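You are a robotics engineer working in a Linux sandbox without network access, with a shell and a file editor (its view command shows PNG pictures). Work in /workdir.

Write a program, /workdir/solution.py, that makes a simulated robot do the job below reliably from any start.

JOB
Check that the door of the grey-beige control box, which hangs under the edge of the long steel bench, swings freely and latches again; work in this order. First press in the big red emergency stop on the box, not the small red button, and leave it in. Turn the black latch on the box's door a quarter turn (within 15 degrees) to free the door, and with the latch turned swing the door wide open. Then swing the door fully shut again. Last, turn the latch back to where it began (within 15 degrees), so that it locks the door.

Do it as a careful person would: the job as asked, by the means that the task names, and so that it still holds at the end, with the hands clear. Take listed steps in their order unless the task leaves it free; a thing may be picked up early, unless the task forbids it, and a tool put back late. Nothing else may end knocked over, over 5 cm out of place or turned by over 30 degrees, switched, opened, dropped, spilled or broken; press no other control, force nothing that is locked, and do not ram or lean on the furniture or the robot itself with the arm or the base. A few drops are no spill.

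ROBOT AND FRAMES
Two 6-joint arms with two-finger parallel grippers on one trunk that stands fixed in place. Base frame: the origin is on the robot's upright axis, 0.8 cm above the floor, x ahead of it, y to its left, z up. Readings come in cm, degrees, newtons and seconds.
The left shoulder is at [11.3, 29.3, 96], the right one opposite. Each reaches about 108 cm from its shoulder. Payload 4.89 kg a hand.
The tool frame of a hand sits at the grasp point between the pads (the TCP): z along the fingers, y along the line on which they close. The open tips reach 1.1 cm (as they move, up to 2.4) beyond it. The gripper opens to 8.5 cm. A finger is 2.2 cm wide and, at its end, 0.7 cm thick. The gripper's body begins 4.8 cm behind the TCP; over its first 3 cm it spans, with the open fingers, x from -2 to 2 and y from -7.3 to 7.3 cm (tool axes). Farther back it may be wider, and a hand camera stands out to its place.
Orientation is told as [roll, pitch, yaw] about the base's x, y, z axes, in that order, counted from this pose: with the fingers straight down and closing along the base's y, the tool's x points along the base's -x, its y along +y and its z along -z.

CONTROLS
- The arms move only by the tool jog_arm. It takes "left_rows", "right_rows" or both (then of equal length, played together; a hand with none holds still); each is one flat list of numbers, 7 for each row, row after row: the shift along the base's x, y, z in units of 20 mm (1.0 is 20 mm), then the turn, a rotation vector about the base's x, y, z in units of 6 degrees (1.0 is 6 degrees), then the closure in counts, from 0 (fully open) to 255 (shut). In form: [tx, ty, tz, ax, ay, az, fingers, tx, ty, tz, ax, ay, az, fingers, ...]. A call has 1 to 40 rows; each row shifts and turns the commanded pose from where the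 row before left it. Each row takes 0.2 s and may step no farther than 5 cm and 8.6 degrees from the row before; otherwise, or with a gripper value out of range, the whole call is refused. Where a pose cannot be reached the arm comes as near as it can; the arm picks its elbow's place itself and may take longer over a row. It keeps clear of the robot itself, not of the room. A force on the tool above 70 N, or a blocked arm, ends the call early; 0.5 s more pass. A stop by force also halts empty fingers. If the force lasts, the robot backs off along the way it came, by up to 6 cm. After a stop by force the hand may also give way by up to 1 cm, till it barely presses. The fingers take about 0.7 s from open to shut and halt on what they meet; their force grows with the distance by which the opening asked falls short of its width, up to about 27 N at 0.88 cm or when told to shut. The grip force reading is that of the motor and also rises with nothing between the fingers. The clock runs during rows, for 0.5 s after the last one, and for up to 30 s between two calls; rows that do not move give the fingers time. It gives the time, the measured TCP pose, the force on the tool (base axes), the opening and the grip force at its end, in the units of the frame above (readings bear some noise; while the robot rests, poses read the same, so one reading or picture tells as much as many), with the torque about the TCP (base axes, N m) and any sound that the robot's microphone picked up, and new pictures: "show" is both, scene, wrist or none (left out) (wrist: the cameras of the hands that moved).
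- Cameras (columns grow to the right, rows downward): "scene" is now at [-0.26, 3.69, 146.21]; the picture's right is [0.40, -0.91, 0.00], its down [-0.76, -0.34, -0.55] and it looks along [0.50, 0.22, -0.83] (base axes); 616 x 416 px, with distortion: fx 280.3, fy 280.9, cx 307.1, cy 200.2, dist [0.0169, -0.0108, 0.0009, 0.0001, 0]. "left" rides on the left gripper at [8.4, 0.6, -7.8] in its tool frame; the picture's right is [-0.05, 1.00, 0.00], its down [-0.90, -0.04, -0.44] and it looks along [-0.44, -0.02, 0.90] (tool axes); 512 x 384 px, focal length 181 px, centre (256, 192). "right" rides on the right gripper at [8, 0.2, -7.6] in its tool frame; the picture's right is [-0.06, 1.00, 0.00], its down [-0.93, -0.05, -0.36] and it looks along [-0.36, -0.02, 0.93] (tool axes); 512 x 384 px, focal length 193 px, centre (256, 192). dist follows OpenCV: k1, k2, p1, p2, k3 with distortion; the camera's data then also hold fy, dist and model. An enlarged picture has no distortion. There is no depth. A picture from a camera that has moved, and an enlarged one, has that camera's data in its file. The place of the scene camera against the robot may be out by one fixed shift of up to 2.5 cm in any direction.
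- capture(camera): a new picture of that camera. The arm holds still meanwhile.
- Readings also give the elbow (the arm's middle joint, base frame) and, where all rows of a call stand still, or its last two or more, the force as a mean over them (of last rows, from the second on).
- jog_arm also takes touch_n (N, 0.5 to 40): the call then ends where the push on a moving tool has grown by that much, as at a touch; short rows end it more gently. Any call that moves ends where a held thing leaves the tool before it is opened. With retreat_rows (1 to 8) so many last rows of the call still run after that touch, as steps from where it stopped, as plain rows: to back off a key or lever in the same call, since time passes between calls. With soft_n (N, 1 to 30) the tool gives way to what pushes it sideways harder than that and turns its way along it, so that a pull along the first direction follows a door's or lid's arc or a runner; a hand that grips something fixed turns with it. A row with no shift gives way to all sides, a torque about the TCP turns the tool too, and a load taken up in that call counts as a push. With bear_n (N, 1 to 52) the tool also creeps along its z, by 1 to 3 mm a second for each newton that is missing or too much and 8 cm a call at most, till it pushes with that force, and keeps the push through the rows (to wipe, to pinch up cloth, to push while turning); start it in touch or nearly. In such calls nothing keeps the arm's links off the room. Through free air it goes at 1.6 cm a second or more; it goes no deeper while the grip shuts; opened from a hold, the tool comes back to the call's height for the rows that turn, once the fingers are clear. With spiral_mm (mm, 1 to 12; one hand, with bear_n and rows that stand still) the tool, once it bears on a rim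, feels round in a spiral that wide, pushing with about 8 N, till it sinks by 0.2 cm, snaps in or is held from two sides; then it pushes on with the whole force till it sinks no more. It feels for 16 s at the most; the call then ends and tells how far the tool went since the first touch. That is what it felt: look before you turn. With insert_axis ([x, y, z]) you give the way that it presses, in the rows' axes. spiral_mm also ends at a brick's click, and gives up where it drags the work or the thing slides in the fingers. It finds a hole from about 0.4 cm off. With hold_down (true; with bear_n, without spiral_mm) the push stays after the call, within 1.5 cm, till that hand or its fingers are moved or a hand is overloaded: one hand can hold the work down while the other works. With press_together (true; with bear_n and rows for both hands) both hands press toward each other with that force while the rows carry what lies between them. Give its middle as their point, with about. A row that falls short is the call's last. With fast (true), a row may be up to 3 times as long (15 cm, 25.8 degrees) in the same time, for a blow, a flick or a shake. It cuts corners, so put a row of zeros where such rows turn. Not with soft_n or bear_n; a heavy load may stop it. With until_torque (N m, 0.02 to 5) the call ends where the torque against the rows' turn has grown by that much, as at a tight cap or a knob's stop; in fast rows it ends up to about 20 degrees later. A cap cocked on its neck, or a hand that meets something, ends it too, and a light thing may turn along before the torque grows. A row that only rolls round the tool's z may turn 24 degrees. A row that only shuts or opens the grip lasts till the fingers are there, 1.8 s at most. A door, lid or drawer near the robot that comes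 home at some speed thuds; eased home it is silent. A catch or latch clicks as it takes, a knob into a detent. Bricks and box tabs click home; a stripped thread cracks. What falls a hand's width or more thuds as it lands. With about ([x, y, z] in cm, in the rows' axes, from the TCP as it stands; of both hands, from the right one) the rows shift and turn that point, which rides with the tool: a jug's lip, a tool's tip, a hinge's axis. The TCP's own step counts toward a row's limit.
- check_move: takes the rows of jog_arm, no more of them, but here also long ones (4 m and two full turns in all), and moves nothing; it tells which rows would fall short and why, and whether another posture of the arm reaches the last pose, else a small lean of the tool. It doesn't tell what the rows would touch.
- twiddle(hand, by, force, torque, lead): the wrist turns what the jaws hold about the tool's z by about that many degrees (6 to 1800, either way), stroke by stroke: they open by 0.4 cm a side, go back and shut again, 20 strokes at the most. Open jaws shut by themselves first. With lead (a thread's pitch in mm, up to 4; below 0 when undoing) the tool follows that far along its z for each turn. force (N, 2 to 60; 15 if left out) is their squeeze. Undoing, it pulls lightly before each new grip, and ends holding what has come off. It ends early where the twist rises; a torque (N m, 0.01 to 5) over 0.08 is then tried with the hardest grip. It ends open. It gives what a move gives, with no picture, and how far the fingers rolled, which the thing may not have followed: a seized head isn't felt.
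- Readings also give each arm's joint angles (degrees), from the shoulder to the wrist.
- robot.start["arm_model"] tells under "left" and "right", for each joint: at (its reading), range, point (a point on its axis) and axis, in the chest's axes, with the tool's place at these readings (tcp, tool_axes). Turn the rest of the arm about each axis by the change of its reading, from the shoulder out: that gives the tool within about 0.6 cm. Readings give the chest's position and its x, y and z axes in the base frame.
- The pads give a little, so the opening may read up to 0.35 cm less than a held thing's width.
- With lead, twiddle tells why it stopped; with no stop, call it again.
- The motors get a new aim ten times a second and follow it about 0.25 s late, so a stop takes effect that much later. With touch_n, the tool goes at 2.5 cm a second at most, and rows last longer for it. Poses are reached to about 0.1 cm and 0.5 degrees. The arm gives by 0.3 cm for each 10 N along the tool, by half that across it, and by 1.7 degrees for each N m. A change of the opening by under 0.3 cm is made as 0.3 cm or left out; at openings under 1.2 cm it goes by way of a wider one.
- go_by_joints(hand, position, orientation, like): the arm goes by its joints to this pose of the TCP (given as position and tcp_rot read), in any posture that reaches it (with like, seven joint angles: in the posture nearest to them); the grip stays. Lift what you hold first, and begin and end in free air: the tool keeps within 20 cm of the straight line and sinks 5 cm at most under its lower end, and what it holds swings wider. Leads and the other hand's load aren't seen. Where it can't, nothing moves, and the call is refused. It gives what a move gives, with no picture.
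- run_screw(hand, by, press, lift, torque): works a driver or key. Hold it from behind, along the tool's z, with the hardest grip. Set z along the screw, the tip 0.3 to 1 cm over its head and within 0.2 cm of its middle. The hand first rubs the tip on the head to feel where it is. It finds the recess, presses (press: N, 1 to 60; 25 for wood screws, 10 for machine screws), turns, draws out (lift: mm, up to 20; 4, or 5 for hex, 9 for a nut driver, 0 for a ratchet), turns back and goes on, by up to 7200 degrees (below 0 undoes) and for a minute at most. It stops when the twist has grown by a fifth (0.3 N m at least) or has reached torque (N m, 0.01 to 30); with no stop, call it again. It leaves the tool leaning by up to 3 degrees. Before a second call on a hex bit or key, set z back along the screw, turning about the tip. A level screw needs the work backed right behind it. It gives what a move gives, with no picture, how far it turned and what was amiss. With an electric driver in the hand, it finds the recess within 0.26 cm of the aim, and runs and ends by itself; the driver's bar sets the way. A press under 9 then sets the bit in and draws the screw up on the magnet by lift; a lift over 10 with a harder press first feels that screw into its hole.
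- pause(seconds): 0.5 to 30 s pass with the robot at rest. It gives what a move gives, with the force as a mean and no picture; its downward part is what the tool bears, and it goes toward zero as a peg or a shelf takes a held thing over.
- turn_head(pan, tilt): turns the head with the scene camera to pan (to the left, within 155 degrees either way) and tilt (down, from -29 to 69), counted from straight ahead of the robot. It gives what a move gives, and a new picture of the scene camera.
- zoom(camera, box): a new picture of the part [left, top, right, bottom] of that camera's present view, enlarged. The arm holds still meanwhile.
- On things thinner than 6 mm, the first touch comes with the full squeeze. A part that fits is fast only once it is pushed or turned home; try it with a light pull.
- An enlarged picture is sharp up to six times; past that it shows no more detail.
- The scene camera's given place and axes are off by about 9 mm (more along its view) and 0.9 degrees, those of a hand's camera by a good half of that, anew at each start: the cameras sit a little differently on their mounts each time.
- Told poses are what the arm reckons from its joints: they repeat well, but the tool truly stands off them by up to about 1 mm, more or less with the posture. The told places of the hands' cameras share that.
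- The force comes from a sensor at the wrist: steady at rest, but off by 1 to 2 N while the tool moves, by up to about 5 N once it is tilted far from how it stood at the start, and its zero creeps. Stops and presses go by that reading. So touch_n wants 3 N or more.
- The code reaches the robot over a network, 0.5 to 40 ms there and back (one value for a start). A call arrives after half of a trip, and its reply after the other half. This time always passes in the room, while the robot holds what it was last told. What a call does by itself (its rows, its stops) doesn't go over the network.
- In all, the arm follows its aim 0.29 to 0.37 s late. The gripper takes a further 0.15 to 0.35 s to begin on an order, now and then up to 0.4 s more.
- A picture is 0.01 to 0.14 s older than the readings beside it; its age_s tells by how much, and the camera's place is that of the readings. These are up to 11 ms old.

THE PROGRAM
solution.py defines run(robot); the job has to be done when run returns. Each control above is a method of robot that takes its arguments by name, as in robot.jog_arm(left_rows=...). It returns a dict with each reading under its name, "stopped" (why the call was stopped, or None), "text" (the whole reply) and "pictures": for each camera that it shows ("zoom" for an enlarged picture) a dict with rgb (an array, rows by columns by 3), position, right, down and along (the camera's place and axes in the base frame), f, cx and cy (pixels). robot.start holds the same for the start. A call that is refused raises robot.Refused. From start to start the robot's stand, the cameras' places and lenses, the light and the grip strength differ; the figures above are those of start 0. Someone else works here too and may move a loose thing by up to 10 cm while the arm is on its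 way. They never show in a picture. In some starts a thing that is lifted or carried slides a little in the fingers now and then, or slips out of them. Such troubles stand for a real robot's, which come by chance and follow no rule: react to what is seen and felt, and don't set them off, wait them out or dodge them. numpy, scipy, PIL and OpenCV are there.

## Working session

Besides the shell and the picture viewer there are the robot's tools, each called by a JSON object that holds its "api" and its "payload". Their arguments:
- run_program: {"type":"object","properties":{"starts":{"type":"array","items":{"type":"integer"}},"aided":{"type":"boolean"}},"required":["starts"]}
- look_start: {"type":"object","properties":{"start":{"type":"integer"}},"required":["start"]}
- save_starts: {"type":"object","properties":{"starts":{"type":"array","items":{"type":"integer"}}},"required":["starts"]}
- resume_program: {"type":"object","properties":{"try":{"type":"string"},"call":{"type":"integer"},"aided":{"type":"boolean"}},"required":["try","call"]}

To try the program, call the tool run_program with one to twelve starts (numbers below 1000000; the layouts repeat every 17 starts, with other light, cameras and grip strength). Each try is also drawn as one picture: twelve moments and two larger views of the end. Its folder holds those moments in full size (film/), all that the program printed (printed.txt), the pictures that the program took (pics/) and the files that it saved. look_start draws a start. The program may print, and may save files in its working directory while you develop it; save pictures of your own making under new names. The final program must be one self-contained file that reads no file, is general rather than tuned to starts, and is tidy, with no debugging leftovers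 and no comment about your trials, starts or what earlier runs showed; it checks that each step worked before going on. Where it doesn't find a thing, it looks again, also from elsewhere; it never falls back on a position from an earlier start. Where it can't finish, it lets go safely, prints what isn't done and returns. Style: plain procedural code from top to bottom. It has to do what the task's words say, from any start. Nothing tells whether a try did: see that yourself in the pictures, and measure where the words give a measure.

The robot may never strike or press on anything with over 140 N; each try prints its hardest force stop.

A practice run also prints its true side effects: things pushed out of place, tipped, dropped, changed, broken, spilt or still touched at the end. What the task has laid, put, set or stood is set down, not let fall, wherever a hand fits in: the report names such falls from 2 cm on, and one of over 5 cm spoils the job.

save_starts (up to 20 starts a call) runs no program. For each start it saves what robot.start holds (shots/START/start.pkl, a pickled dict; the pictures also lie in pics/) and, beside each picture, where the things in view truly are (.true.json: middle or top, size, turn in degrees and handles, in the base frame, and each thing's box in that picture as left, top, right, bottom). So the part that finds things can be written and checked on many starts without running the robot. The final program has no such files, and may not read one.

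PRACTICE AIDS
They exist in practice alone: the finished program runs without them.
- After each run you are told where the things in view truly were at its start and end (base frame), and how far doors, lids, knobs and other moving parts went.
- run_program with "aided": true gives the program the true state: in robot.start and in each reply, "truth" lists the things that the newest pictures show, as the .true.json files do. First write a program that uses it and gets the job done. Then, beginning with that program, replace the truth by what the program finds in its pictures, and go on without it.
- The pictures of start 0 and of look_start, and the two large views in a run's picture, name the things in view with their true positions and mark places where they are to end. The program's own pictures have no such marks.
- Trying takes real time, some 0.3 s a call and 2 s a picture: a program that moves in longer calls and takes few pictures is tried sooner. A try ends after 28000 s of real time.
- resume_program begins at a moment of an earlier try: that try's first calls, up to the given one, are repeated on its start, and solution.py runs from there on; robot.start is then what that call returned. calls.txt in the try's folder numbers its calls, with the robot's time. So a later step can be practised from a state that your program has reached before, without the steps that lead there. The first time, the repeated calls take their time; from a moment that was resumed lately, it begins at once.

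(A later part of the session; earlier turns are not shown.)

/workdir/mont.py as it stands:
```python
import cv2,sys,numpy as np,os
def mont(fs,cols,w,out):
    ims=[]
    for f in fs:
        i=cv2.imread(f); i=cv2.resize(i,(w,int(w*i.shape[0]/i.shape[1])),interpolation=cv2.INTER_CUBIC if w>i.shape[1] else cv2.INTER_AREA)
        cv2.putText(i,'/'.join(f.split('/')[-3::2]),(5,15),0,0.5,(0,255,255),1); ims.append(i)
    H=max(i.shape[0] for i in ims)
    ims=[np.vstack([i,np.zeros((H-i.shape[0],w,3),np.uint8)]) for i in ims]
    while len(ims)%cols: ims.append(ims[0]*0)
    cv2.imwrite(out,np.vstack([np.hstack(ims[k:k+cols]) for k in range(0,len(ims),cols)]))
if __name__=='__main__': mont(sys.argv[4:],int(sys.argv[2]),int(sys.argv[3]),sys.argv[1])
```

View /workdir/runs/019_start73120/film.png

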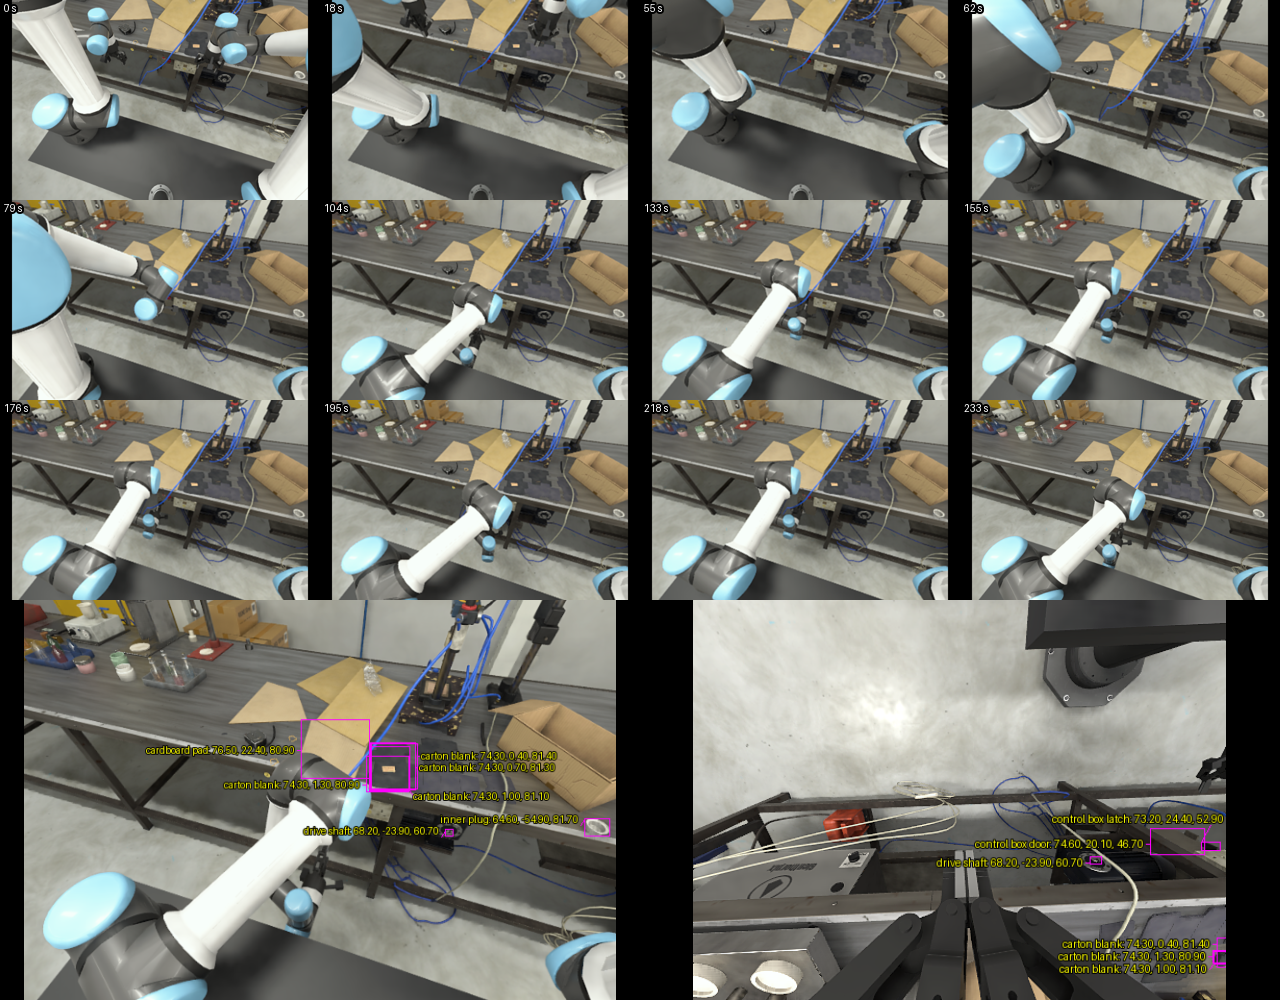

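{"api": "run_program", "payload": {"starts": [85000,85001,85002,85004,85005,85008,85010,85011,85012,85013,85015,85016]}}

```text
start 85000: the program ran to its end; ended at 230 s after 58 calls; force stops 0; side effects: none; picture: runs/020_start85000/film.png
truly, at the start (base frame, cm): line control box emergency stop middle [85.5, 19.2, 62.2], slid to 0.0 (shut 0.0, open 0.9); control box latch middle [87.6, 25.7, 51.5], turned to 0.0 degrees (shut 0.0, open 90.0); control box door middle [89.1, 21.3, 45.2], turned to 0.0 degrees (shut 0.0, open 100.0); carton blank middle [86.3, -13.4, 79.6], turned -86.0 degrees; carton blank middle [86.3, -14.3, 79.8], turned -86.0 degrees; carton blank middle [86.7, -13.9, 79.3], turned -87.0 degrees; carton blank middle [89.1, 1.7, 79.9], turned -167.0 degrees; carton blank middle [89.1, 2.0, 79.8], turned -170.0 degrees; carton blank middle [89.1, 2.3, 79.6], turned -173.0 degrees; carton blank middle [89.1, 2.6, 79.4], turned -176.0 degrees; tape measure middle [81.7, 56.2, 81.1], turned 147.0 degrees; drive shaft middle [83.4, -22.7, 59.2], turned to 0.0 degrees (shut 0.0, open 360.0)
truly, at the end (base frame, cm): line control box emergency stop middle [86.4, 19.2, 62.2], slid to 0.9 (shut 0.0, open 0.9); control box latch middle [87.6, 25.7, 51.5], turned to 6.3 degrees (shut 0.0, open 90.0); control box door middle [89.1, 21.3, 45.2], turned to 0.0 degrees (shut 0.0, open 100.0); line drive button middle [87.6, 23.7, 62.0], slid to -0.0 (shut 0.0, open 0.4); cardboard pad middle [91.0, 23.7, 79.4], turned -180.0 degrees; carton blank middle [89.1, 2.6, 79.4], turned -176.0 degrees; carton blank middle [89.1, 2.3, 79.6], turned -173.0 degrees; carton blank middle [89.1, 2.0, 79.8], turned -170.0 degrees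; carton blank middle [89.1, 1.7, 79.9], turned -167.0 degrees; drive shaft middle [83.4, -22.7, 59.2], turned to 0.0 degrees (shut 0.0, open 360.0)
truly, parts that move: line control box emergency stop slides from 0 (shut) to 9 (open) mm: 0 at the start, 0 to 9 on the way, 9 at the end; control box latch turns from 0 (shut) to 90 (open) degrees: 0 at the start, 0 to 90 on the way, 6.3 at the end; control box door turns from 0 (shut) to 100 (open) degrees: 0 at the start, 0 to 95.9 on the way, 0 at the end; drive shaft turns from 0 (shut) to 360 (open) degrees: 0 at the start, 0 to 0 on the way, 0 at the end; line drive button slides from 0 (shut) to 4 (open) mm: -0 at the start, -0 to -0 on the way, -0 at the end; line control box isolator switch turns from 0 (shut) to 90 (open) degrees: 90 at the start, 90 to 90 on the way, 90 at the end
Done: stop in by 0.8 cm, door at 0.9 degrees, latch at 6.1.

start 85001: the program ran to its end; ended at 228 s after 59 calls; force stops 0; side effects: none; picture: runs/020_start85001/film.png
truly, at the start (base frame, cm): line control box emergency stop middle [80.4, 9.9, 63.5], slid to 0.0 (shut 0.0, open 0.9); control box latch middle [82.7, 16.3, 52.7], turned to 0.0 degrees (shut 0.0, open 90.0); control box door middle [84.1, 11.9, 46.5], turned to 0.0 degrees (shut 0.0, open 100.0); carton blank middle [80.3, -22.8, 80.8], turned -88.0 degrees; carton blank middle [80.3, -23.7, 81.1], turned -87.0 degrees; carton blank middle [83.6, -7.7, 81.2], turned -168.0 degrees; carton blank middle [83.6, -7.4, 81.0], turned -171.0 degrees; carton blank middle [83.6, -7.1, 80.8], turned -174.0 degrees; carton blank middle [83.6, -6.8, 80.6], turned -177.0 degrees; carton blank middle [90.4, -22.5, 80.7], turned -173.0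 degrees; carton blank middle [90.6, -23.1, 80.9], turned -178.0 degrees; drive shaft middle [77.2, -32.0, 60.4], turned to 0.0 degrees (shut 0.0, open 360.0); carton blank middle [89.0, -40.0, 80.7], turned -154.0 degrees; tape measure middle [79.4, 45.9, 82.2], turned -173.0 degrees; cardboard pad middle [86.0, 14.2, 80.7], turned 179.0 degrees; line drive button middle [82.6, 14.3, 63.2], slid to -0.0 (shut 0.0, open 0.4)
truly, at the end (base frame, cm): line control box emergency stop middle [81.3, 9.9, 63.5], slid to 0.9 (shut 0.0, open 0.9); control box latch middle [82.7, 16.3, 52.7], turned to 6.8 degrees (shut 0.0, open 90.0); control box door middle [84.1, 11.9, 46.5], turned to 0.0 degrees (shut 0.0, open 100.0); line drive button middle [82.6, 14.3, 63.2], slid to -0.0 (shut 0.0, open 0.4); cardboard pad middle [86.0, 14.2, 80.7], turned 179.0 degrees; carton blank middle [83.6, -6.8, 80.6], turned -177.0 degrees; carton blank middle [83.6, -7.1, 80.8], turned -174.0 degrees; carton blank middle [83.6, -7.4, 81.0], turned -171.0 degrees; carton blank middle [83.6, -7.7, 81.2], turned -168.0 degrees; drive shaft middle [77.2, -32.0, 60.4], turned to 0.0 degrees (shut 0.0, open 360.0)
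truly, parts that move: line control box emergency stop slides from 0 (shut) to 9 (open) mm: 0 at the start, 0 to 9 on the way, 9 at the end; control box latch turns from 0 (shut) to 90 (open) degrees: 0 at the start, 0 to 90 on the way, 6.8 at the end; control box door turns from 0 (shut) to 100 (open) degrees: 0 at the start, 0 to 95.3 on the way, 0 at the end; drive shaft turns from 0 (shut) to 360 (open) degrees: 0 at the start, 0 to 0 on the way, 0 at the end; line drive button slides from 0 (shut) to 4 (open) mm: -0 at the start, -0 to -0 on the way, -0 at the end; line control box isolator switch turns from 0 (shut) to 90 (open) degrees: 90 at the start, 90 to 90 on the way, 90 at the end
Done: stop in by 0.9 cm, door at -0.1 degrees, latch at 7.7.

start 85002: the program ran to its end; ended at 235 s after 60 calls; force stops 0; side effects: none; picture: runs/020_start85002/film.png
truly, at the start (base frame, cm): line control box emergency stop middle [88.4, 17.6, 62.8], slid to 0.0 (shut 0.0, open 0.9); control box latch middle [90.5, 24.1, 52.1], turned to 0.0 degrees (shut 0.0, open 90.0); control box door middle [92.0, 19.8, 45.8], turned to 0.0 degrees (shut 0.0, open 100.0); snapped rubber band middle [81.2, 38.4, 80.0]; carton blank middle [89.6, -15.0, 80.1], turned -86.0 degrees; carton blank middle [89.6, -15.9, 80.4], turned -85.0 degrees; carton blank middle [90.0, -15.6, 79.9], turned -87.0 degrees; carton blank middle [92.3, 0.1, 80.5], turned -166.0 degrees; carton blank middle [92.2, 0.4, 80.4], turned -169.0 degrees; carton blank middle [92.2, 0.7, 80.2], turned -172.0 degrees; carton blank middle [92.2, 1.0, 80.0], turned -175.0 degrees; drive shaft middle [86.8, -24.4, 59.8], turned to 0.0 degrees (shut 0.0, open 360.0); tape measure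 middle [93.6, 54.4, 81.6], turned -148.0 degrees; cardboard pad middle [93.9, 22.1, 80.0], turned -179.0 degrees
truly, at the end (base frame, cm): line control box emergency stop middle [89.3, 17.6, 62.8], slid to 0.9 (shut 0.0, open 0.9); control box latch middle [90.5, 24.1, 52.0], turned to 6.5 degrees (shut 0.0, open 90.0); control box door middle [92.0, 19.8, 45.8], turned to 0.0 degrees (shut 0.0, open 100.0); line drive button middle [90.4, 22.1, 62.5], slid to -0.0 (shut 0.0, open 0.4); cardboard pad middle [93.9, 22.1, 80.0], turned -179.0 degrees; carton blank middle [92.2, 1.0, 80.0], turned -175.0 degrees; carton blank middle [92.2, 0.7, 80.2], turned -172.0 degrees; carton blank middle [92.2, 0.4, 80.4], turned -169.0 degrees; carton blank middle [92.3, 0.1, 80.5], turned -166.0 degrees; drive shaft middle [86.8, -24.4, 59.8], turned to 0.0 degrees (shut 0.0, open 360.0)
truly, parts that move: line control box emergency stop slides from 0 (shut) to 9 (open) mm: 0 at the start, 0 to 9 on the way, 9 at the end; control box latch turns from 0 (shut) to 90 (open) degrees: 0 at the start, 0 to 90 on the way, 6.5 at the end; control box door turns from 0 (shut) to 100 (open) degrees: 0 at the start, 0 to 95.4 on the way, 0 at the end; drive shaft turns from 0 (shut) to 360 (open) degrees: 0 at the start, 0 to 0 on the way, 0 at the end; line drive button slides from 0 (shut) to 4 (open) mm: -0 at the start, -0 to -0 on the way, -0 at the end; line control box isolator switch turns from 0 (shut) to 90 (open) degrees: 90 at the start, 90 to 90 on the way, 90 at the end
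Done: stop in by 0.9 cm, door at 0.5 degrees, latch at 6.6.

start 85004: the program ran to its end; ended at 233 s after 60 calls; force stops 0; side effects: none; picture: runs/020_start85004/film.png
truly, at the start (base frame, cm): line control box emergency stop middle [84.8, 23.4, 62.2], slid to 0.0 (shut 0.0, open 0.9); control box latch middle [87.2, 29.7, 51.4], turned to 0.0 degrees (shut 0.0, open 90.0); control box door middle [88.5, 25.4, 45.1], turned to 0.0 degrees (shut 0.0, open 100.0); carton blank middle [84.4, -9.3, 79.5], turned -89.0 degrees; carton blank middle [84.4, -10.2, 79.8], turned -88.0 degrees; carton blank middle [84.8, -9.8, 79.2], turned -89.0 degrees; carton blank middle [87.8, 5.7, 79.9], turned -169.0 degrees; carton blank middle [87.8, 6.0, 79.7], turned -172.0 degrees; carton blank middle [87.8, 6.3, 79.5], turned -175.0 degrees; carton blank middle [87.8, 6.6, 79.3], turned -178.0 degrees; drive shaft middle [81.1, -18.5, 59.1], turned to 0.0 degrees (shut 0.0, open 360.0); carton blank middle [96.3, -8.8, 79.3], turned -173.0 degrees; carton blank middle [87.2, -28.1, 79.4], turned -153.0 degrees; carton blank middle [96.5, -9.4, 79.5], turned -178.0 degrees; tape measure middle [87.7, 60.0, 80.9], turned -149.0 degrees; cardboard pad middle [90.5, 27.7, 79.4], turned 178.0 degrees
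truly, at the end (base frame, cm): line control box emergency stop middle [85.7, 23.4, 62.2], slid to 0.9 (shut 0.0, open 0.9); control box latch middle [87.2, 29.8, 51.4], turned to 6.2 degrees (shut 0.0, open 90.0); control box door middle [88.5, 25.4, 45.1], turned to -0.0 degrees (shut 0.0, open 100.0); line drive button middle [87.1, 27.8, 61.9], slid to -0.0 (shut 0.0, open 0.4); cardboard pad middle [90.5, 27.7, 79.4], turned 178.0 degrees; carton blank middle [87.8, 6.6, 79.3], turned -178.0 degrees; carton blank middle [87.8, 6.3, 79.5], turned -175.0 degrees; carton blank middle [87.8, 6.0, 79.7], turned -172.0 degrees; carton blank middle [87.8, 5.7, 79.9], turned -169.0 degrees; drive shaft middle [81.1, -18.5, 59.1], turned to 0.0 degrees (shut 0.0, open 360.0)
truly, parts that move: line control box emergency stop slides from 0 (shut) to 9 (open) mm: 0 at the start, 0 to 9 on the way, 9 at the end; control box latch turns from 0 (shut) to 90 (open) degrees: 0 at the start, 0 to 90 on the way, 6.2 at the end; control box door turns from 0 (shut) to 100 (open) degrees: 0 at the start, 0 to 95.6 on the way, -0 at the end; drive shaft turns from 0 (shut) to 360 (open) degrees: 0 at the start, 0 to 0 on the way, 0 at the end; line drive button slides from 0 (shut) to 4 (open) mm: -0 at the start, -0 to -0 on the way, -0 at the end; line control box isolator switch turns from 0 (shut) to 90 (open) degrees: 90 at the start, 90 to 90 on the way, 90 at the end
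Done: stop in by 1.1 cm, door at -0.3 degrees, latch at 6.8.

start 85005: the program ran to its end; ended at 231 s after 59 calls; force stops 0; side effects: none; picture: runs/020_start85005/film.png
truly, at the start (base frame, cm): line control box emergency stop middle [78.7, 12.6, 63.4], slid to 0.0 (shut 0.0, open 0.9); control box latch middle [81.6, 18.7, 52.7], turned to 0.0 degrees (shut 0.0, open 90.0); control box door middle [82.6, 14.3, 46.4], turned to 0.0 degrees (shut 0.0, open 100.0); carton blank middle [75.6, -19.9, 80.8], turned -93.0 degrees; carton blank middle [75.6, -20.8, 81.0], turned -93.0 degrees; carton blank middle [80.3, -5.3, 81.2], turned -174.0 degrees; carton blank middle [80.3, -5.0, 81.0], turned -177.0 degrees; carton blank middle [80.3, -4.7, 80.8], turned -180.0 degrees; carton blank middle [80.3, -4.4, 80.6], turned 177.0 degrees; tape measure middle [81.0, 41.1, 82.2], turned -170.0 degrees; carton blank middle [90.0, -17.8, 80.7], turned -170.0 degrees; carton blank middle [90.3, -18.2, 80.9], turned -175.0 degrees; drive shaft middle [71.7, -28.8, 60.4], turned to 0.0 degrees (shut 0.0, open 360.0); carton blank middle [81.1, -37.9, 80.6], turned -161.0 degrees; cardboard pad middle [84.7, 16.4, 80.6], turned 173.0 degrees; line drive button middle [81.3, 16.8, 63.2], slid to -0.0 (shut 0.0, open 0.4)
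truly, at the end (base frame, cm): line control box emergency stop middle [79.6, 12.5, 63.4], slid to 0.9 (shut 0.0, open 0.9); control box latch middle [81.6, 18.7, 52.7], turned to 6.3 degrees (shut 0.0, open 90.0); control box door middle [82.6, 14.3, 46.4], turned to 0.0 degrees (shut 0.0, open 100.0); line drive button middle [81.3, 16.8, 63.2], slid to -0.0 (shut 0.0, open 0.4); cardboard pad middle [84.7, 16.4, 80.6], turned 173.0 degrees; carton blank middle [80.3, -4.4, 80.6], turned 177.0 degrees; carton blank middle [80.3, -4.7, 80.8], turned -180.0 degrees; carton blank middle [80.3, -5.0, 81.0], turned -177.0 degrees; carton blank middle [80.3, -5.3, 81.2], turned -174.0 degrees; inner plug middle [68.0, -58.0, 81.3], turned 173.0 degrees; drive shaft middle [71.7, -28.8, 60.4], turned to 0.0 degrees (shut 0.0, open 360.0)
truly, parts that move: line control box emergency stop slides from 0 (shut) to 9 (open) mm: 0 at the start, 0 to 9 on the way, 9 at the end; control box latch turns from 0 (shut) to 90 (open) degrees: 0 at the start, 0 to 90 on the way, 6.3 at the end; control box door turns from 0 (shut) to 100 (open) degrees: 0 at the start, 0 to 95.5 on the way, 0 at the end; drive shaft turns from 0 (shut) to 360 (open) degrees: 0 at the start, 0 to 0 on the way, 0 at the end; line drive button slides from 0 (shut) to 4 (open) mm: -0 at the start, -0 to -0 on the way, -0 at the end; line control box isolator switch turns from 0 (shut) to 90 (open) degrees: 90 at the start, 90 to 90 on the way, 90 at the end
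Done: stop in by 0.9 cm, door at 0.6 degrees, latch at 7.0.

start 85008: the program ran to its end; ended at 233 s after 60 calls; force stops 0; side effects: none; picture: runs/020_start85008/film.png
truly, at the start (base frame, cm): line control box emergency stop middle [79.4, 18.5, 63.3], slid to 0.0 (shut 0.0, open 0.9); control box latch middle [81.9, 24.8, 52.6], turned to 0.0 degrees (shut 0.0, open 90.0); control box door middle [83.2, 20.4, 46.3], turned to 0.0 degrees (shut 0.0, open 100.0); carton blank middle [80.7, -14.1, 80.7], turned -57.0 degrees; carton blank middle [81.1, -14.9, 80.9], turned -57.0 degrees; carton blank middle [82.1, 0.8, 81.0], turned -170.0 degrees; carton blank middle [82.1, 1.1, 80.9], turned -173.0 degrees; carton blank middle [82.1, 1.4, 80.7], turned -176.0 degrees; carton blank middle [82.1, 1.7, 80.5], turned -179.0 degrees; carton blank middle [84.7, -31.1, 80.5], turned -170.0 degrees; carton blank middle [92.0, -11.7, 80.5], turned -171.0 degrees; drive shaft middle [75.0, -23.3, 60.3], turned to 0.0 degrees (shut 0.0, open 360.0); carton blank middle [92.2, -12.2, 80.7], turned -176.0 degrees; tape measure middle [86.5, 51.3, 82.1], turned -132.0 degrees; line drive button middle [81.8, 22.9, 63.0], slid to -0.0 (shut 0.0, open 0.4); cardboard pad middle [85.2, 22.6, 80.5], turned 177.0 degrees
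truly, at the end (base frame, cm): line control box emergency stop middle [80.3, 18.4, 63.3], slid to 0.9 (shut 0.0, open 0.9); control box latch middle [81.9, 24.8, 52.6], turned to 6.8 degrees (shut 0.0, open 90.0); control box door middle [83.2, 20.4, 46.3], turned to 0.0 degrees (shut 0.0, open 100.0); line drive button middle [81.8, 22.9, 63.0], slid to -0.0 (shut 0.0, open 0.4); cardboard pad middle [85.2, 22.6, 80.5], turned 177.0 degrees; carton blank middle [82.1, 1.7, 80.5], turned -179.0 degrees; carton blank middle [82.1, 1.4, 80.7], turned -176.0 degrees; carton blank middle [82.1, 1.1, 80.9], turned -173.0 degrees; carton blank middle [82.1, 0.8, 81.0], turned -170.0 degrees; inner plug middle [72.7, -58.7, 81.2], turned 129.0 degrees; drive shaft middle [75.0, -23.3, 60.3], turned to 0.0 degrees (shut 0.0, open 360.0)
truly, parts that move: line control box emergency stop slides from 0 (shut) to 9 (open) mm: 0 at the start, 0 to 9 on the way, 9 at the end; control box latch turns from 0 (shut) to 90 (open) degrees: 0 at the start, 0 to 90 on the way, 6.8 at the end; control box door turns from 0 (shut) to 100 (open) degrees: 0 at the start, 0 to 95.1 on the way, 0 at the end; drive shaft turns from 0 (shut) to 360 (open) degrees: 0 at the start, 0 to 0 on the way, 0 at the end; line drive button slides from 0 (shut) to 4 (open) mm: -0 at the start, -0 to -0 on the way, -0 at the end; line control box isolator switch turns from 0 (shut) to 90 (open) degrees: 90 at the start, 90 to 90 on the way, 90 at the end
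Done: stop in by 0.9 cm, door at 0.3 degrees, latch at 8.0.

start 85010: the program ran to its end; ended at 240 s after 61 calls; force stops 0; side effects: none; picture: runs/020_start85010/film.png
truly, at the start (base frame, cm): line control box emergency stop middle [75.7, -8.4, 63.9], slid to 0.0 (shut 0.0, open 0.9); control box latch middle [78.1, -2.0, 53.1], turned to 0.0 degrees (shut 0.0, open 90.0); control box door middle [79.4, -6.4, 46.9], turned to 0.0 degrees (shut 0.0, open 100.0); tape measure middle [80.8, 20.0, 82.6], turned -176.0 degrees; carton blank middle [75.4, -41.0, 81.2], turned -88.0 degrees; snapped rubber band middle [69.4, 12.8, 81.1]; carton blank middle [75.4, -41.9, 81.5], turned -88.0 degrees; carton blank middle [78.8, -26.0, 81.6], turned -169.0 degrees; carton blank middle [78.8, -25.7, 81.4], turned -172.0 degrees; carton blank middle [78.8, -25.4, 81.2], turned -175.0 degrees; carton blank middle [78.7, -25.1, 81.0], turned -178.0 degrees; card scrap middle [81.8, 33.6, 80.9], turned -71.0 degrees; card scrap middle [79.9, 38.6, 80.9], turned -96.0 degrees; carton blank middle [88.1, -40.7, 81.0], turned -146.0 degrees; carton blank middle [88.5, -41.0, 81.2], turned -150.0 degrees; carton blank middle [83.2, -57.8, 81.1], turned -155.0 degrees
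truly, at the end (base frame, cm): line control box emergency stop middle [76.6, -8.4, 63.9], slid to 0.9 (shut 0.0, open 0.9); control box latch middle [78.1, -2.0, 53.1], turned to 6.0 degrees (shut 0.0, open 90.0); control box door middle [79.4, -6.4, 46.9], turned to 0.0 degrees (shut 0.0, open 100.0); line drive button middle [78.0, -3.9, 63.6], slid to -0.0 (shut 0.0, open 0.4); snapped rubber band middle [69.4, 12.8, 81.1]; cardboard pad middle [81.4, -4.1, 81.1], turned 178.0 degrees; carton blank middle [78.7, -25.1, 81.0], turned -178.0 degrees; carton blank middle [78.8, -25.4, 81.2], turned -175.0 degrees; carton blank middle [78.8, -25.7, 81.4], turned -172.0 degrees; carton blank middle [78.8, -26.0, 81.6], turned -169.0 degrees; drive shaft middle [72.2, -50.2, 60.8], turned to 0.0 degrees (shut 0.0, open 360.0)
truly, parts that move: line control box emergency stop slides from 0 (shut) to 9 (open) mm: 0 at the start, 0 to 9 on the way, 9 at the end; control box latch turns from 0 (shut) to 90 (open) degrees: 0 at the start, 0 to 89.8 on the way, 6 at the end; control box door turns from 0 (shut) to 100 (open) degrees: 0 at the start, 0 to 95 on the way, 0 at the end; line drive button slides from 0 (shut) to 4 (open) mm: -0 at the start, -0 to -0 on the way, -0 at the end; line control box isolator switch turns from 0 (shut) to 90 (open) degrees: 90 at the start, 90 to 90 on the way, 90 at the end; drive shaft turns from 0 (shut) to 360 (open) degrees: 0 at the start, 0 to 0 on the way, 0 at the end
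Done: stop in by 1.0 cm, door at -0.2 degrees, latch at 6.5.

start 85011: the program ran to its end; ended at 234 s after 59 calls; force stops 0; side effects: none; picture: runs/020_start85011/film.png
truly, at the start (base frame, cm): line control box emergency stop middle [88.0, 29.4, 63.7], slid to 0.0 (shut 0.0, open 0.9); control box latch middle [90.7, 35.6, 52.9], turned to 0.0 degrees (shut 0.0, open 90.0); control box door middle [91.8, 31.2, 46.6], turned to 0.0 degrees (shut 0.0, open 100.0); carton blank middle [85.7, -4.1, 81.3], turned -91.0 degrees; carton blank middle [85.8, -3.2, 81.0], turned -92.0 degrees; drive shaft middle [82.0, -12.2, 60.6], turned to 0.0 degrees (shut 0.0, open 360.0); carton blank middle [90.4, 10.8, 81.4], turned -167.0 degrees; carton blank middle [90.4, 11.1, 81.3], turned -170.0 degrees; carton blank middle [90.4, 11.4, 81.0], turned -173.0 degrees; carton blank middle [90.4, 11.7, 80.8], turned -176.0 degrees; carton blank middle [90.9, -23.3, 80.9], turned -154.0 degrees; carton blank middle [91.4, -23.5, 80.7], turned -155.0 degrees; carton blank middle [99.7, -1.8, 80.8], turned -176.0 degrees; carton blank middle [99.9, -2.4, 81.0], turned 180.0 degrees; line drive button middle [90.5, 33.7, 63.4], slid to -0.0 (shut 0.0, open 0.4)
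truly, at the end (base frame, cm): line control box emergency stop middle [88.9, 29.3, 63.7], slid to 0.9 (shut 0.0, open 0.9); control box latch middle [90.7, 35.6, 52.9], turned to 6.4 degrees (shut 0.0, open 90.0); control box door middle [91.8, 31.2, 46.6], turned to 0.0 degrees (shut 0.0, open 100.0); line drive button middle [90.5, 33.7, 63.4], slid to -0.0 (shut 0.0, open 0.4); cardboard pad middle [93.9, 33.4, 80.9], turned 175.0 degrees; carton blank middle [90.4, 11.7, 80.8], turned -176.0 degrees; carton blank middle [90.4, 11.4, 81.0], turned -173.0 degrees; carton blank middle [90.4, 11.1, 81.3], turned -170.0 degrees; carton blank middle [90.4, 10.8, 81.4], turned -167.0 degrees; drive shaft middle [82.0, -12.2, 60.6], turned to 0.0 degrees (shut 0.0, open 360.0)
truly, parts that move: line control box emergency stop slides from 0 (shut) to 9 (open) mm: 0 at the start, 0 to 9 on the way, 9 at the end; control box latch turns from 0 (shut) to 90 (open) degrees: 0 at the start, 0 to 89.7 on the way, 6.4 at the end; control box door turns from 0 (shut) to 100 (open) degrees: 0 at the start, 0 to 94.6 on the way, 0 at the end; drive shaft turns from 0 (shut) to 360 (open) degrees: 0 at the start, 0 to 0 on the way, 0 at the end; line drive button slides from 0 (shut) to 4 (open) mm: -0 at the start, -0 to -0 on the way, -0 at the end
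Done: stop in by 1.1 cm, door at -0.2 degrees, latch at 6.7.

start 85012: the program ran to its end; ended at 249 s after 67 calls; force stops 0; side effects: none; picture: runs/020_start85012/film.png
truly, at the start (base frame, cm): line control box emergency stop middle [80.5, 1.6, 62.2], slid to 0.0 (shut 0.0, open 0.9); control box latch middle [83.3, 7.8, 51.5], turned to 0.0 degrees (shut 0.0, open 90.0); control box door middle [84.3, 3.3, 45.2], turned to 0.0 degrees (shut 0.0, open 100.0); card scrap middle [82.7, 41.9, 79.3], turned -93.0 degrees; snapped rubber band middle [75.9, 23.2, 79.4]; tape measure middle [88.8, 35.3, 81.0], turned -141.0 degrees; carton blank middle [82.1, -16.2, 79.9], turned -173.0 degrees; carton blank middle [82.1, -15.9, 79.7], turned -176.0 degrees; carton blank middle [82.1, -15.6, 79.5], turned -179.0 degrees; carton blank middle [82.1, -15.3, 79.4], turned 178.0 degrees; carton blank middle [78.8, -32.9, 79.6], turned -64.0 degrees; carton blank middle [79.1, -33.7, 79.8], turned -63.0 degrees; cardboard pad middle [86.5, 5.5, 79.4], turned 174.0 degrees; carton blank middle [92.0, -30.8, 79.4], turned -160.0 degrees; carton blank middle [92.3, -31.3, 79.6], turned -165.0 degrees; drive shaft middle [73.6, -39.8, 59.2], turned to 0.0 degrees (shut 0.0, open 360.0)
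truly, at the end (base frame, cm): line control box emergency stop middle [81.4, 1.5, 62.2], slid to 0.9 (shut 0.0, open 0.9); control box latch middle [83.3, 7.8, 51.4], turned to 6.5 degrees (shut 0.0, open 90.0); control box door middle [84.3, 3.3, 45.2], turned to 0.0 degrees (shut 0.0, open 100.0); line drive button middle [83.1, 5.9, 61.9], slid to -0.0 (shut 0.0, open 0.4); snapped rubber band middle [75.9, 23.2, 79.4]; cardboard pad middle [86.5, 5.5, 79.4], turned 174.0 degrees; inner plug middle [66.4, -71.9, 80.2], turned 165.0 degrees; carton blank middle [82.1, -15.3, 79.4], turned 178.0 degrees; carton blank middle [82.1, -15.6, 79.5], turned -179.0 degrees; carton blank middle [82.1, -15.9, 79.7], turned -176.0 degrees; carton blank middle [82.1, -16.2, 79.9], turned -173.0 degrees; drive shaft middle [73.6, -39.8, 59.2], turned to 0.0 degrees (shut 0.0, open 360.0)
truly, parts that move: line control box emergency stop slides from 0 (shut) to 9 (open) mm: 0 at the start, 0 to 9 on the way, 9 at the end; control box latch turns from 0 (shut) to 90 (open) degrees: 0 at the start, 0 to 89.6 on the way, 6.5 at the end; control box door turns from 0 (shut) to 100 (open) degrees: 0 at the start, 0 to 95.6 on the way, 0 at the end; drive shaft turns from 0 (shut) to 360 (open) degrees: 0 at the start, 0 to 0 on the way, 0 at the end; line drive button slides from 0 (shut) to 4 (open) mm: -0 at the start, -0 to -0 on the way, -0 at the end; line control box isolator switch turns from 0 (shut) to 90 (open) degrees: 90 at the start, 90 to 90 on the way, 90 at the end
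Done: stop in by 0.9 cm, door at 0.4 degrees, latch at 6.8.

start 85013: the program ran to its end; ended at 250 s after 67 calls; force stops 0; side effects: none; picture: runs/020_start85013/film.png
truly, at the start (base frame, cm): line control box emergency stop middle [79.6, 4.5, 63.0], slid to 0.0 (shut 0.0, open 0.9); control box latch middle [82.4, 10.7, 52.3], turned to 0.0 degrees (shut 0.0, open 90.0); control box door middle [83.4, 6.2, 46.0], turned to 0.0 degrees (shut 0.0, open 100.0); carton blank middle [77.0, -28.0, 80.4], turned -92.0 degrees; carton blank middle [77.0, -29.0, 80.6], turned -92.0 degrees; carton blank middle [88.7, -30.0, 80.2], turned -169.0 degrees; carton blank middle [88.9, -30.4, 80.4], turned -173.0 degrees; carton blank middle [81.4, -13.3, 80.7], turned -173.0 degrees; carton blank middle [81.4, -13.0, 80.6], turned -176.0 degrees; carton blank middle [81.4, -12.7, 80.4], turned -179.0 degrees; snapped rubber band middle [74.8, 26.1, 80.2]; carton blank middle [81.5, -12.4, 80.2], turned 178.0 degrees; carton blank middle [82.5, -45.2, 80.2], turned -173.0 degrees; carton blank middle [82.9, -45.6, 80.1], turned -174.0 degrees; drive shaft middle [73.2, -37.0, 60.0], turned to 0.0 degrees (shut 0.0, open 360.0); tape measure middle [81.2, 39.7, 81.8], turned 147.0 degrees
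truly, at the end (base frame, cm): line control box emergency stop middle [80.5, 4.4, 63.0], slid to 0.9 (shut 0.0, open 0.9); control box latch middle [82.4, 10.7, 52.3], turned to 6.2 degrees (shut 0.0, open 90.0); control box door middle [83.4, 6.2, 46.0], turned to 0.0 degrees (shut 0.0, open 100.0); line drive button middle [82.1, 8.8, 62.8], slid to -0.0 (shut 0.0, open 0.4); cardboard pad middle [85.5, 8.4, 80.2], turned 174.0 degrees; carton blank middle [81.5, -12.4, 80.2], turned 178.0 degrees; carton blank middle [81.4, -12.7, 80.4], turned -179.0 degrees; carton blank middle [81.4, -13.0, 80.6], turned -176.0 degrees; carton blank middle [81.4, -13.3, 80.7], turned -173.0 degrees; drive shaft middle [73.2, -37.0, 60.0], turned to 0.0 degrees (shut 0.0, open 360.0)
truly, parts that move: line control box emergency stop slides from 0 (shut) to 9 (open) mm: 0 at the start, 0 to 9 on the way, 9 at the end; control box latch turns from 0 (shut) to 90 (open) degrees: 0 at the start, 0 to 89.7 on the way, 6.2 at the end; control box door turns from 0 (shut) to 100 (open) degrees: 0 at the start, 0 to 95.3 on the way, 0 at the end; drive shaft turns from 0 (shut) to 360 (open) degrees: 0 at the start, 0 to 0 on the way, 0 at the end; collar press air knob turns from 0 (shut) to 120 (open) degrees: 0 at the start, 0 to 0 on the way, 0 at the end; line drive button slides from 0 (shut) to 4 (open) mm: -0 at the start, -0 to -0 on the way, -0 at the end; line control box isolator switch turns from 0 (shut) to 90 (open) degrees: 90 at the start, 90 to 90 on the way, 90 at the end
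Done: stop in by 1.0 cm, door at -0.2 degrees, latch at 6.6.

start 85015: the program ran to its end; ended at 242 s after 60 calls; force stops 0; side effects: none; picture: runs/020_start85015/film.png
truly, at the start (base frame, cm): line control box emergency stop middle [78.5, 1.3, 63.4], slid to 0.0 (shut 0.0, open 0.9); control box latch middle [80.7, 7.7, 52.6], turned to 0.0 degrees (shut 0.0, open 90.0); control box door middle [82.1, 3.4, 46.3], turned to 0.0 degrees (shut 0.0, open 100.0); carton blank middle [80.7, -31.3, 80.7], turned -62.0 degrees; carton blank middle [81.1, -32.1, 80.9], turned -61.0 degrees; snapped rubber band middle [71.8, 22.3, 80.5]; carton blank middle [81.8, -16.3, 81.1], turned -168.0 degrees; carton blank middle [81.8, -16.0, 81.0], turned -171.0 degrees; carton blank middle [81.8, -15.7, 80.7], turned -174.0 degrees; carton blank middle [81.8, -15.4, 80.5], turned -177.0 degrees; carton blank middle [88.1, -29.6, 80.5], turned 178.0 degrees; carton blank middle [88.2, -30.1, 80.7], turned 174.0 degrees; tape measure middle [85.5, 31.7, 82.1], turned -126.0 degrees; carton blank middle [84.5, -49.4, 80.5], turned -168.0 degrees; carton blank middle [84.9, -49.6, 80.4], turned -169.0 degrees; drive shaft middle [75.7, -40.6, 60.3], turned to 0.0 degrees (shut 0.0, open 360.0)
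truly, at the end (base frame, cm): line control box emergency stop middle [79.4, 1.3, 63.4], slid to 0.9 (shut 0.0, open 0.9); control box latch middle [80.7, 7.7, 52.6], turned to 6.8 degrees (shut 0.0, open 90.0); control box door middle [82.1, 3.4, 46.3], turned to 0.0 degrees (shut 0.0, open 100.0); line drive button middle [80.6, 5.8, 63.0], slid to -0.0 (shut 0.0, open 0.4); cardboard pad middle [84.0, 5.7, 80.5], turned 179.0 degrees; carton blank middle [81.8, -15.4, 80.5], turned -177.0 degrees; carton blank middle [81.8, -15.7, 80.7], turned -174.0 degrees; carton blank middle [81.8, -16.0, 81.0], turned -171.0 degrees; carton blank middle [81.8, -16.3, 81.1], turned -168.0 degrees; inner plug middle [73.3, -73.3, 81.2], turned 169.0 degrees; drive shaft middle [75.7, -40.6, 60.3], turned to 0.0 degrees (shut 0.0, open 360.0)
truly, parts that move: line control box emergency stop slides from 0 (shut) to 9 (open) mm: 0 at the start, 0 to 9 on the way, 9 at the end; control box latch turns from 0 (shut) to 90 (open) degrees: 0 at the start, 0 to 89.9 on the way, 6.8 at the end; control box door turns from 0 (shut) to 100 (open) degrees: 0 at the start, 0 to 94.3 on the way, 0 at the end; drive shaft turns from 0 (shut) to 360 (open) degrees: 0 at the start, 0 to 0 on the way, 0 at the end; line drive button slides from 0 (shut) to 4 (open) mm: -0 at the start, -0 to -0 on the way, -0 at the end; line control box isolator switch turns from 0 (shut) to 90 (open) degrees: 90 at the start, 90 to 90 on the way, 90 at the end
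Done: stop in by 1.0 cm, door at 0.3 degrees, latch at 7.3.

start 85016: the program ran to its end; ended at 252 s after 65 calls; force stops 0; side effects: none; picture: runs/020_start85016/film.png
truly, at the start (base frame, cm): line control box emergency stop middle [79.4, 0.8, 62.6], slid to 0.0 (shut 0.0, open 0.9); control box latch middle [81.7, 7.2, 51.8], turned to 0.0 degrees (shut 0.0, open 90.0); control box door middle [83.1, 2.8, 45.5], turned to 0.0 degrees (shut 0.0, open 100.0); snapped rubber band middle [72.9, 21.8, 79.7]; tape measure middle [84.7, 35.3, 81.3], turned -113.0 degrees; snapped rubber band middle [86.6, 20.2, 79.7]; carton blank middle [82.6, -16.0, 79.7], turned -177.0 degrees; carton blank middle [82.6, -16.3, 79.9], turned -174.0 degrees; carton blank middle [82.7, -16.6, 80.1], turned -171.0 degrees; carton blank middle [82.7, -16.8, 80.3], turned -168.0 degrees; carton blank middle [79.5, -32.8, 80.2], turned -87.0 degrees; cardboard pad middle [85.0, 5.1, 79.8], turned 179.0 degrees; line drive button middle [81.6, 5.2, 62.3], slid to -0.0 (shut 0.0, open 0.4); drive shaft middle [76.3, -41.1, 59.5], turned to 0.0 degrees (shut 0.0, open 360.0); carton blank middle [91.0, -29.8, 80.0], turned -170.0 degrees; cardboard pad middle [105.1, 32.6, 79.7], turned 179.0 degrees
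truly, at the end (base frame, cm): line control box emergency stop middle [80.3, 0.7, 62.6], slid to 0.9 (shut 0.0, open 0.9); control box latch middle [81.7, 7.2, 51.8], turned to 6.4 degrees (shut 0.0, open 90.0); control box door middle [83.1, 2.8, 45.5], turned to 0.0 degrees (shut 0.0, open 100.0); line drive button middle [81.6, 5.2, 62.3], slid to -0.0 (shut 0.0, open 0.4); cardboard pad middle [85.0, 5.1, 79.8], turned 179.0 degrees; carton blank middle [82.6, -16.0, 79.7], turned -177.0 degrees; carton blank middle [82.6, -16.3, 79.9], turned -174.0 degrees; carton blank middle [82.7, -16.6, 80.1], turned -171.0 degrees; carton blank middle [82.7, -16.8, 80.3], turned -168.0 degrees; inner plug middle [72.5, -72.1, 80.5], turned 179.0 degrees; drive shaft middle [76.3, -41.1, 59.5], turned to 0.0 degrees (shut 0.0, open 360.0)
truly, parts that move: line control box emergency stop slides from 0 (shut) to 9 (open) mm: 0 at the start, 0 to 9 on the way, 9 at the end; control box latch turns from 0 (shut) to 90 (open) degrees: 0 at the start, 0 to 90 on the way, 6.4 at the end; control box door turns from 0 (shut) to 100 (open) degrees: 0 at the start, 0 to 94.3 on the way, 0 at the end; line drive button slides from 0 (shut) to 4 (open) mm: -0 at the start, -0 to -0 on the way, -0 at the end; drive shaft turns from 0 (shut) to 360 (open) degrees: 0 at the start, 0 to 0 on the way, 0 at the end; line control box isolator switch turns from 0 (shut) to 90 (open) degrees: 90 at the start, 90 to 90 on the way, 90 at the end
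Done: stop in by 1.0 cm, door at 0.0 degrees, latch at 6.7.
```

```bash
cd /workdir && for s in 020_start85012 020_start85013 020_start85016 019_start85003; do echo "== $s"; cut -c1-110 runs/$s/calls.txt; done | head -290; ls runs/020_start85012 runs/020_start85012/pics
```

```text
== 020_start85012
1 8.4 s jog_arm
2 15.2 s jog_arm
3 35.2 s jog_arm
4 59.0 s jog_arm
5 60.1 s turn_head
6 60.1 s zoom
7 61.3 s zoom
8 62.4 s zoom
9 63.8 s zoom
10 65.2 s zoom
11 66.7 s capture
12 66.7 s zoom
13 68.3 s zoom
14 73.5 s go_by_joints
15 90.7 s jog_arm
16 106.3 s jog_arm
17 108.9 s jog_arm
18 110.9 s jog_arm
19 111.0 s capture
20 111.0 s zoom
21 115.6 s jog_arm
22 117.7 s jog_arm
23 117.7 s capture
24 117.7 s zoom
25 124.7 s jog_arm
26 126.8 s jog_arm
27 126.8 s capture
28 126.8 s zoom
29 130.5 s jog_arm
30 137.0 s jog_arm
31 145.6 s jog_arm
32 147.4 s jog_arm
33 152.2 s jog_arm
34 157.9 s jog_arm
35 159.8 s jog_arm
36 159.8 s capture
37 159.8 s zoom
38 164.9 s jog_arm
39 168.9 s jog_arm
40 176.4 s jog_arm
41 178.0 s jog_arm
42 179.2 s jog_arm
43 180.5 s jog_arm
44 182.7 s jog_arm
45 184.2 s jog_arm
46 185.2 s jog_arm
47 191.4 s jog_arm
48 194.5 s jog_arm
49 197.5 s jog_arm
50 200.5 s jog_arm
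51 203.6 s jog_arm
52 206.6 s jog_arm
53 210.0 s jog_arm
54 213.5 s jog_arm
55 216.9 s jog_arm
56 220.3 s jog_arm
57 223.8 s jog_arm
58 225.0 s jog_arm
59 226.2 s jog_arm
60 227.5 s jog_arm
61 233.7 s jog_arm
62 235.9 s jog_arm
63 239.4 s jog_arm
64 246.7 s jog_arm
65 248.8 s jog_arm
66 248.8 s capture
67 248.8 s zoom
== 020_start85013
1 6.3 s jog_arm
2 14.3 s jog_arm
3 33.0 s jog_arm
4 56.2 s jog_arm
5 57.3 s turn_head
6 57.3 s zoom
7 58.7 s zoom
8 59.9 s zoom
9 61.3 s zoom
10 62.5 s zoom
11 63.8 s capture
12 63.9 s zoom
13 65.3 s zoom
14 70.5 s go_by_joints
15 86.9 s jog_arm
16 102.5 s jog_arm
17 105.3 s jog_arm
18 107.6 s jog_arm
19 107.6 s capture
20 107.7 s zoom
21 112.4 s jog_arm
22 114.5 s jog_arm
23 114.6 s capture
24 114.6 s zoom
25 121.8 s jog_arm
26 123.9 s jog_arm
27 123.9 s capture
28 124.0 s zoom
29 127.7 s jog_arm
30 134.3 s jog_arm
31 143.0 s jog_arm
32 145.0 s jog_arm
33 150.0 s jog_arm
34 155.8 s jog_arm
35 158.0 s jog_arm
36 158.0 s capture
37 158.0 s zoom
38 163.4 s jog_arm
39 167.4 s jog_arm
40 175.2 s jog_arm
41 176.9 s jog_arm
42 178.2 s jog_arm
43 179.6 s jog_arm
44 181.9 s jog_arm
45 183.6 s jog_arm
46 184.7 s jog_arm
47 191.1 s jog_arm
48 194.2 s jog_arm
49 197.3 s jog_arm
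50 200.4 s jog_arm
51 203.6 s jog_arm
52 206.7 s jog_arm
53 210.2 s jog_arm
54 213.7 s jog_arm
55 217.3 s jog_arm
56 220.8 s jog_arm
57 224.3 s jog_arm
58 225.7 s jog_arm
59 227.0 s jog_arm
60 228.3 s jog_arm
61 234.6 s jog_arm
62 237.0 s jog_arm
63 240.5 s jog_arm
64 247.9 s jog_arm
65 250.1 s jog_arm
66 250.1 s capture
67 250.2 s zoom
== 020_start85016
1 6.7 s jog_arm
2 17.0 s jog_arm
3 36.7 s jog_arm
4 60.3 s jog_arm
5 61.5 s turn_head
6 61.6 s zoom
7 62.8 s zoom
8 63.9 s zoom
9 65.1 s zoom
10 66.5 s zoom
11 67.8 s capture
12 67.8 s zoom
13 69.5 s zoom
14 74.8 s go_by_joints
15 93.3 s jog_arm
16 108.8 s jog_arm
17 111.5 s jog_arm
18 113.3 s jog_arm
19 113.3 s capture
20 113.4 s zoom
21 118.1 s jog_arm
22 120.2 s jog_arm
23 120.2 s capture
24 120.2 s zoom
25 127.3 s jog_arm
26 129.4 s jog_arm
27 129.4 s capture
28 129.4 s zoom
29 133.1 s jog_arm
30 139.6 s jog_arm
31 148.3 s jog_arm
32 150.8 s jog_arm
33 155.7 s jog_arm
34 161.5 s jog_arm
35 163.6 s jog_arm
36 163.6 s capture
37 163.7 s zoom
38 168.8 s jog_arm
39 172.9 s jog_arm
40 180.8 s jog_arm
41 182.4 s jog_arm
42 183.7 s jog_arm
43 185.0 s jog_arm
44 187.3 s jog_arm
45 188.9 s jog_arm
46 190.0 s jog_arm
47 196.3 s jog_arm
48 199.4 s jog_arm
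49 202.4 s jog_arm
50 205.5 s jog_arm
51 208.6 s jog_arm
52 211.7 s jog_arm
53 215.1 s jog_arm
54 218.6 s jog_arm
55 222.1 s jog_arm
56 225.6 s jog_arm
57 229.0 s jog_arm
58 230.3 s jog_arm
59 236.6 s jog_arm
60 238.7 s jog_arm
61 242.1 s jog_arm
62 249.4 s jog_arm
63 251.4 s jog_arm
64 251.4 s capture
65 251.5 s zoom
== 019_start85003
1 7.6 s jog_arm
2 14.2 s jog_arm
3 25.6 s jog_arm
4 52.4 s jog_arm
5 53.5 s turn_head
6 53.6 s zoom
7 54.8 s zoom
8 55.9 s zoom
9 57.2 s zoom
10 58.4 s zoom
11 59.9 s capture
12 59.9 s zoom
13 61.1 s zoom
14 66.0 s go_by_joints
15 77.5 s jog_arm
16 93.2 s jog_arm
17 95.8 s jog_arm
18 97.9 s jog_arm
19 97.9 s capture
20 97.9 s zoom
21 102.6 s jog_arm
22 104.7 s jog_arm
23 104.7 s capture
24 104.7 s zoom
25 111.8 s jog_arm
26 113.6 s jog_arm
27 113.6 s capture
28 113.7 s zoom
29 117.4 s jog_arm
30 123.8 s jog_arm
31 131.4 s jog_arm
32 135.8 s jog_arm
33 141.5 s jog_arm
34 143.6 s jog_arm
35 143.6 s capture
36 143.6 s zoom
37 148.7 s jog_arm
38 152.7 s jog_arm
39 158.2 s jog_arm
40 159.9 s jog_arm
41 161.2 s jog_arm
42 162.4 s jog_arm
43 164.7 s jog_arm
44 166.3 s jog_arm
45 167.3 s jog_arm
46 173.6 s jog_arm
47 176.7 s jog_arm
48 179.7 s jog_arm
49 182.8 s jog_arm
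50 185.8 s jog_arm
51 188.9 s jog_arm
52 192.3 s jog_arm
53 195.8 s jog_arm
54 199.2 s jog_arm
55 202.7 s jog_arm
56 206.1 s jog_arm
57 207.4 s jog_arm
58 208.6 s jog_arm
59 209.9 s jog_arm
60 216.1 s jog_arm
61 218.2 s jog_arm
62 221.6 s jog_arm
63 229.0 s jog_arm
64 231.0 s jog_arm
65 231.0 s capture
66 231.1 s zoom
runs/020_start85012:
calls.txt
film
film.png
pics
printed.txt
solution.py

runs/020_start85012/pics:
000_left.json
000_left.png
000_right.json
000_right.png
000_scene.json
000_scene.png
009_scene.json
009_scene.png
010_zoom.json
010_zoom.png
011_zoom.json
011_zoom.png
012_zoom.json
012_zoom.png
013_zoom.json
013_zoom.png
014_zoom.json
014_zoom.png
016_left.json
016_left.png
017_zoom.json
017_zoom.png
018_zoom.json
018_zoom.png
027_left.json
027_left.png
028_zoom.json
028_zoom.png
032_left.json
032_left.png
033_zoom.json
033_zoom.png
037_left.json
037_left.png
038_zoom.json
038_zoom.png
049_left.json
049_left.png
050_zoom.json
050_zoom.png
086_left.json
086_left.png
087_zoom.json
087_zoom.png
```

```bash
cd /workdir && python mont.py check_final.png 3 520 runs/020_start85012/pics/009_scene.png runs/020_start85012/pics/018_zoom.png runs/020_start85012/pics/028_zoom.png runs/020_start85012/pics/050_zoom.png runs/020_start85012/pics/087_zoom.png runs/020_start85012/pics/086_left.png; cmp solution.py runs/020_start85012/solution.py && echo same; grep -nE "open\(|truth|imwrite|\.save|pickle|start [0-9]" solution.py; python -m pyflakes solution.py 2>&1 | head
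```

```text
same
python3.13: No module named pyflakes
```

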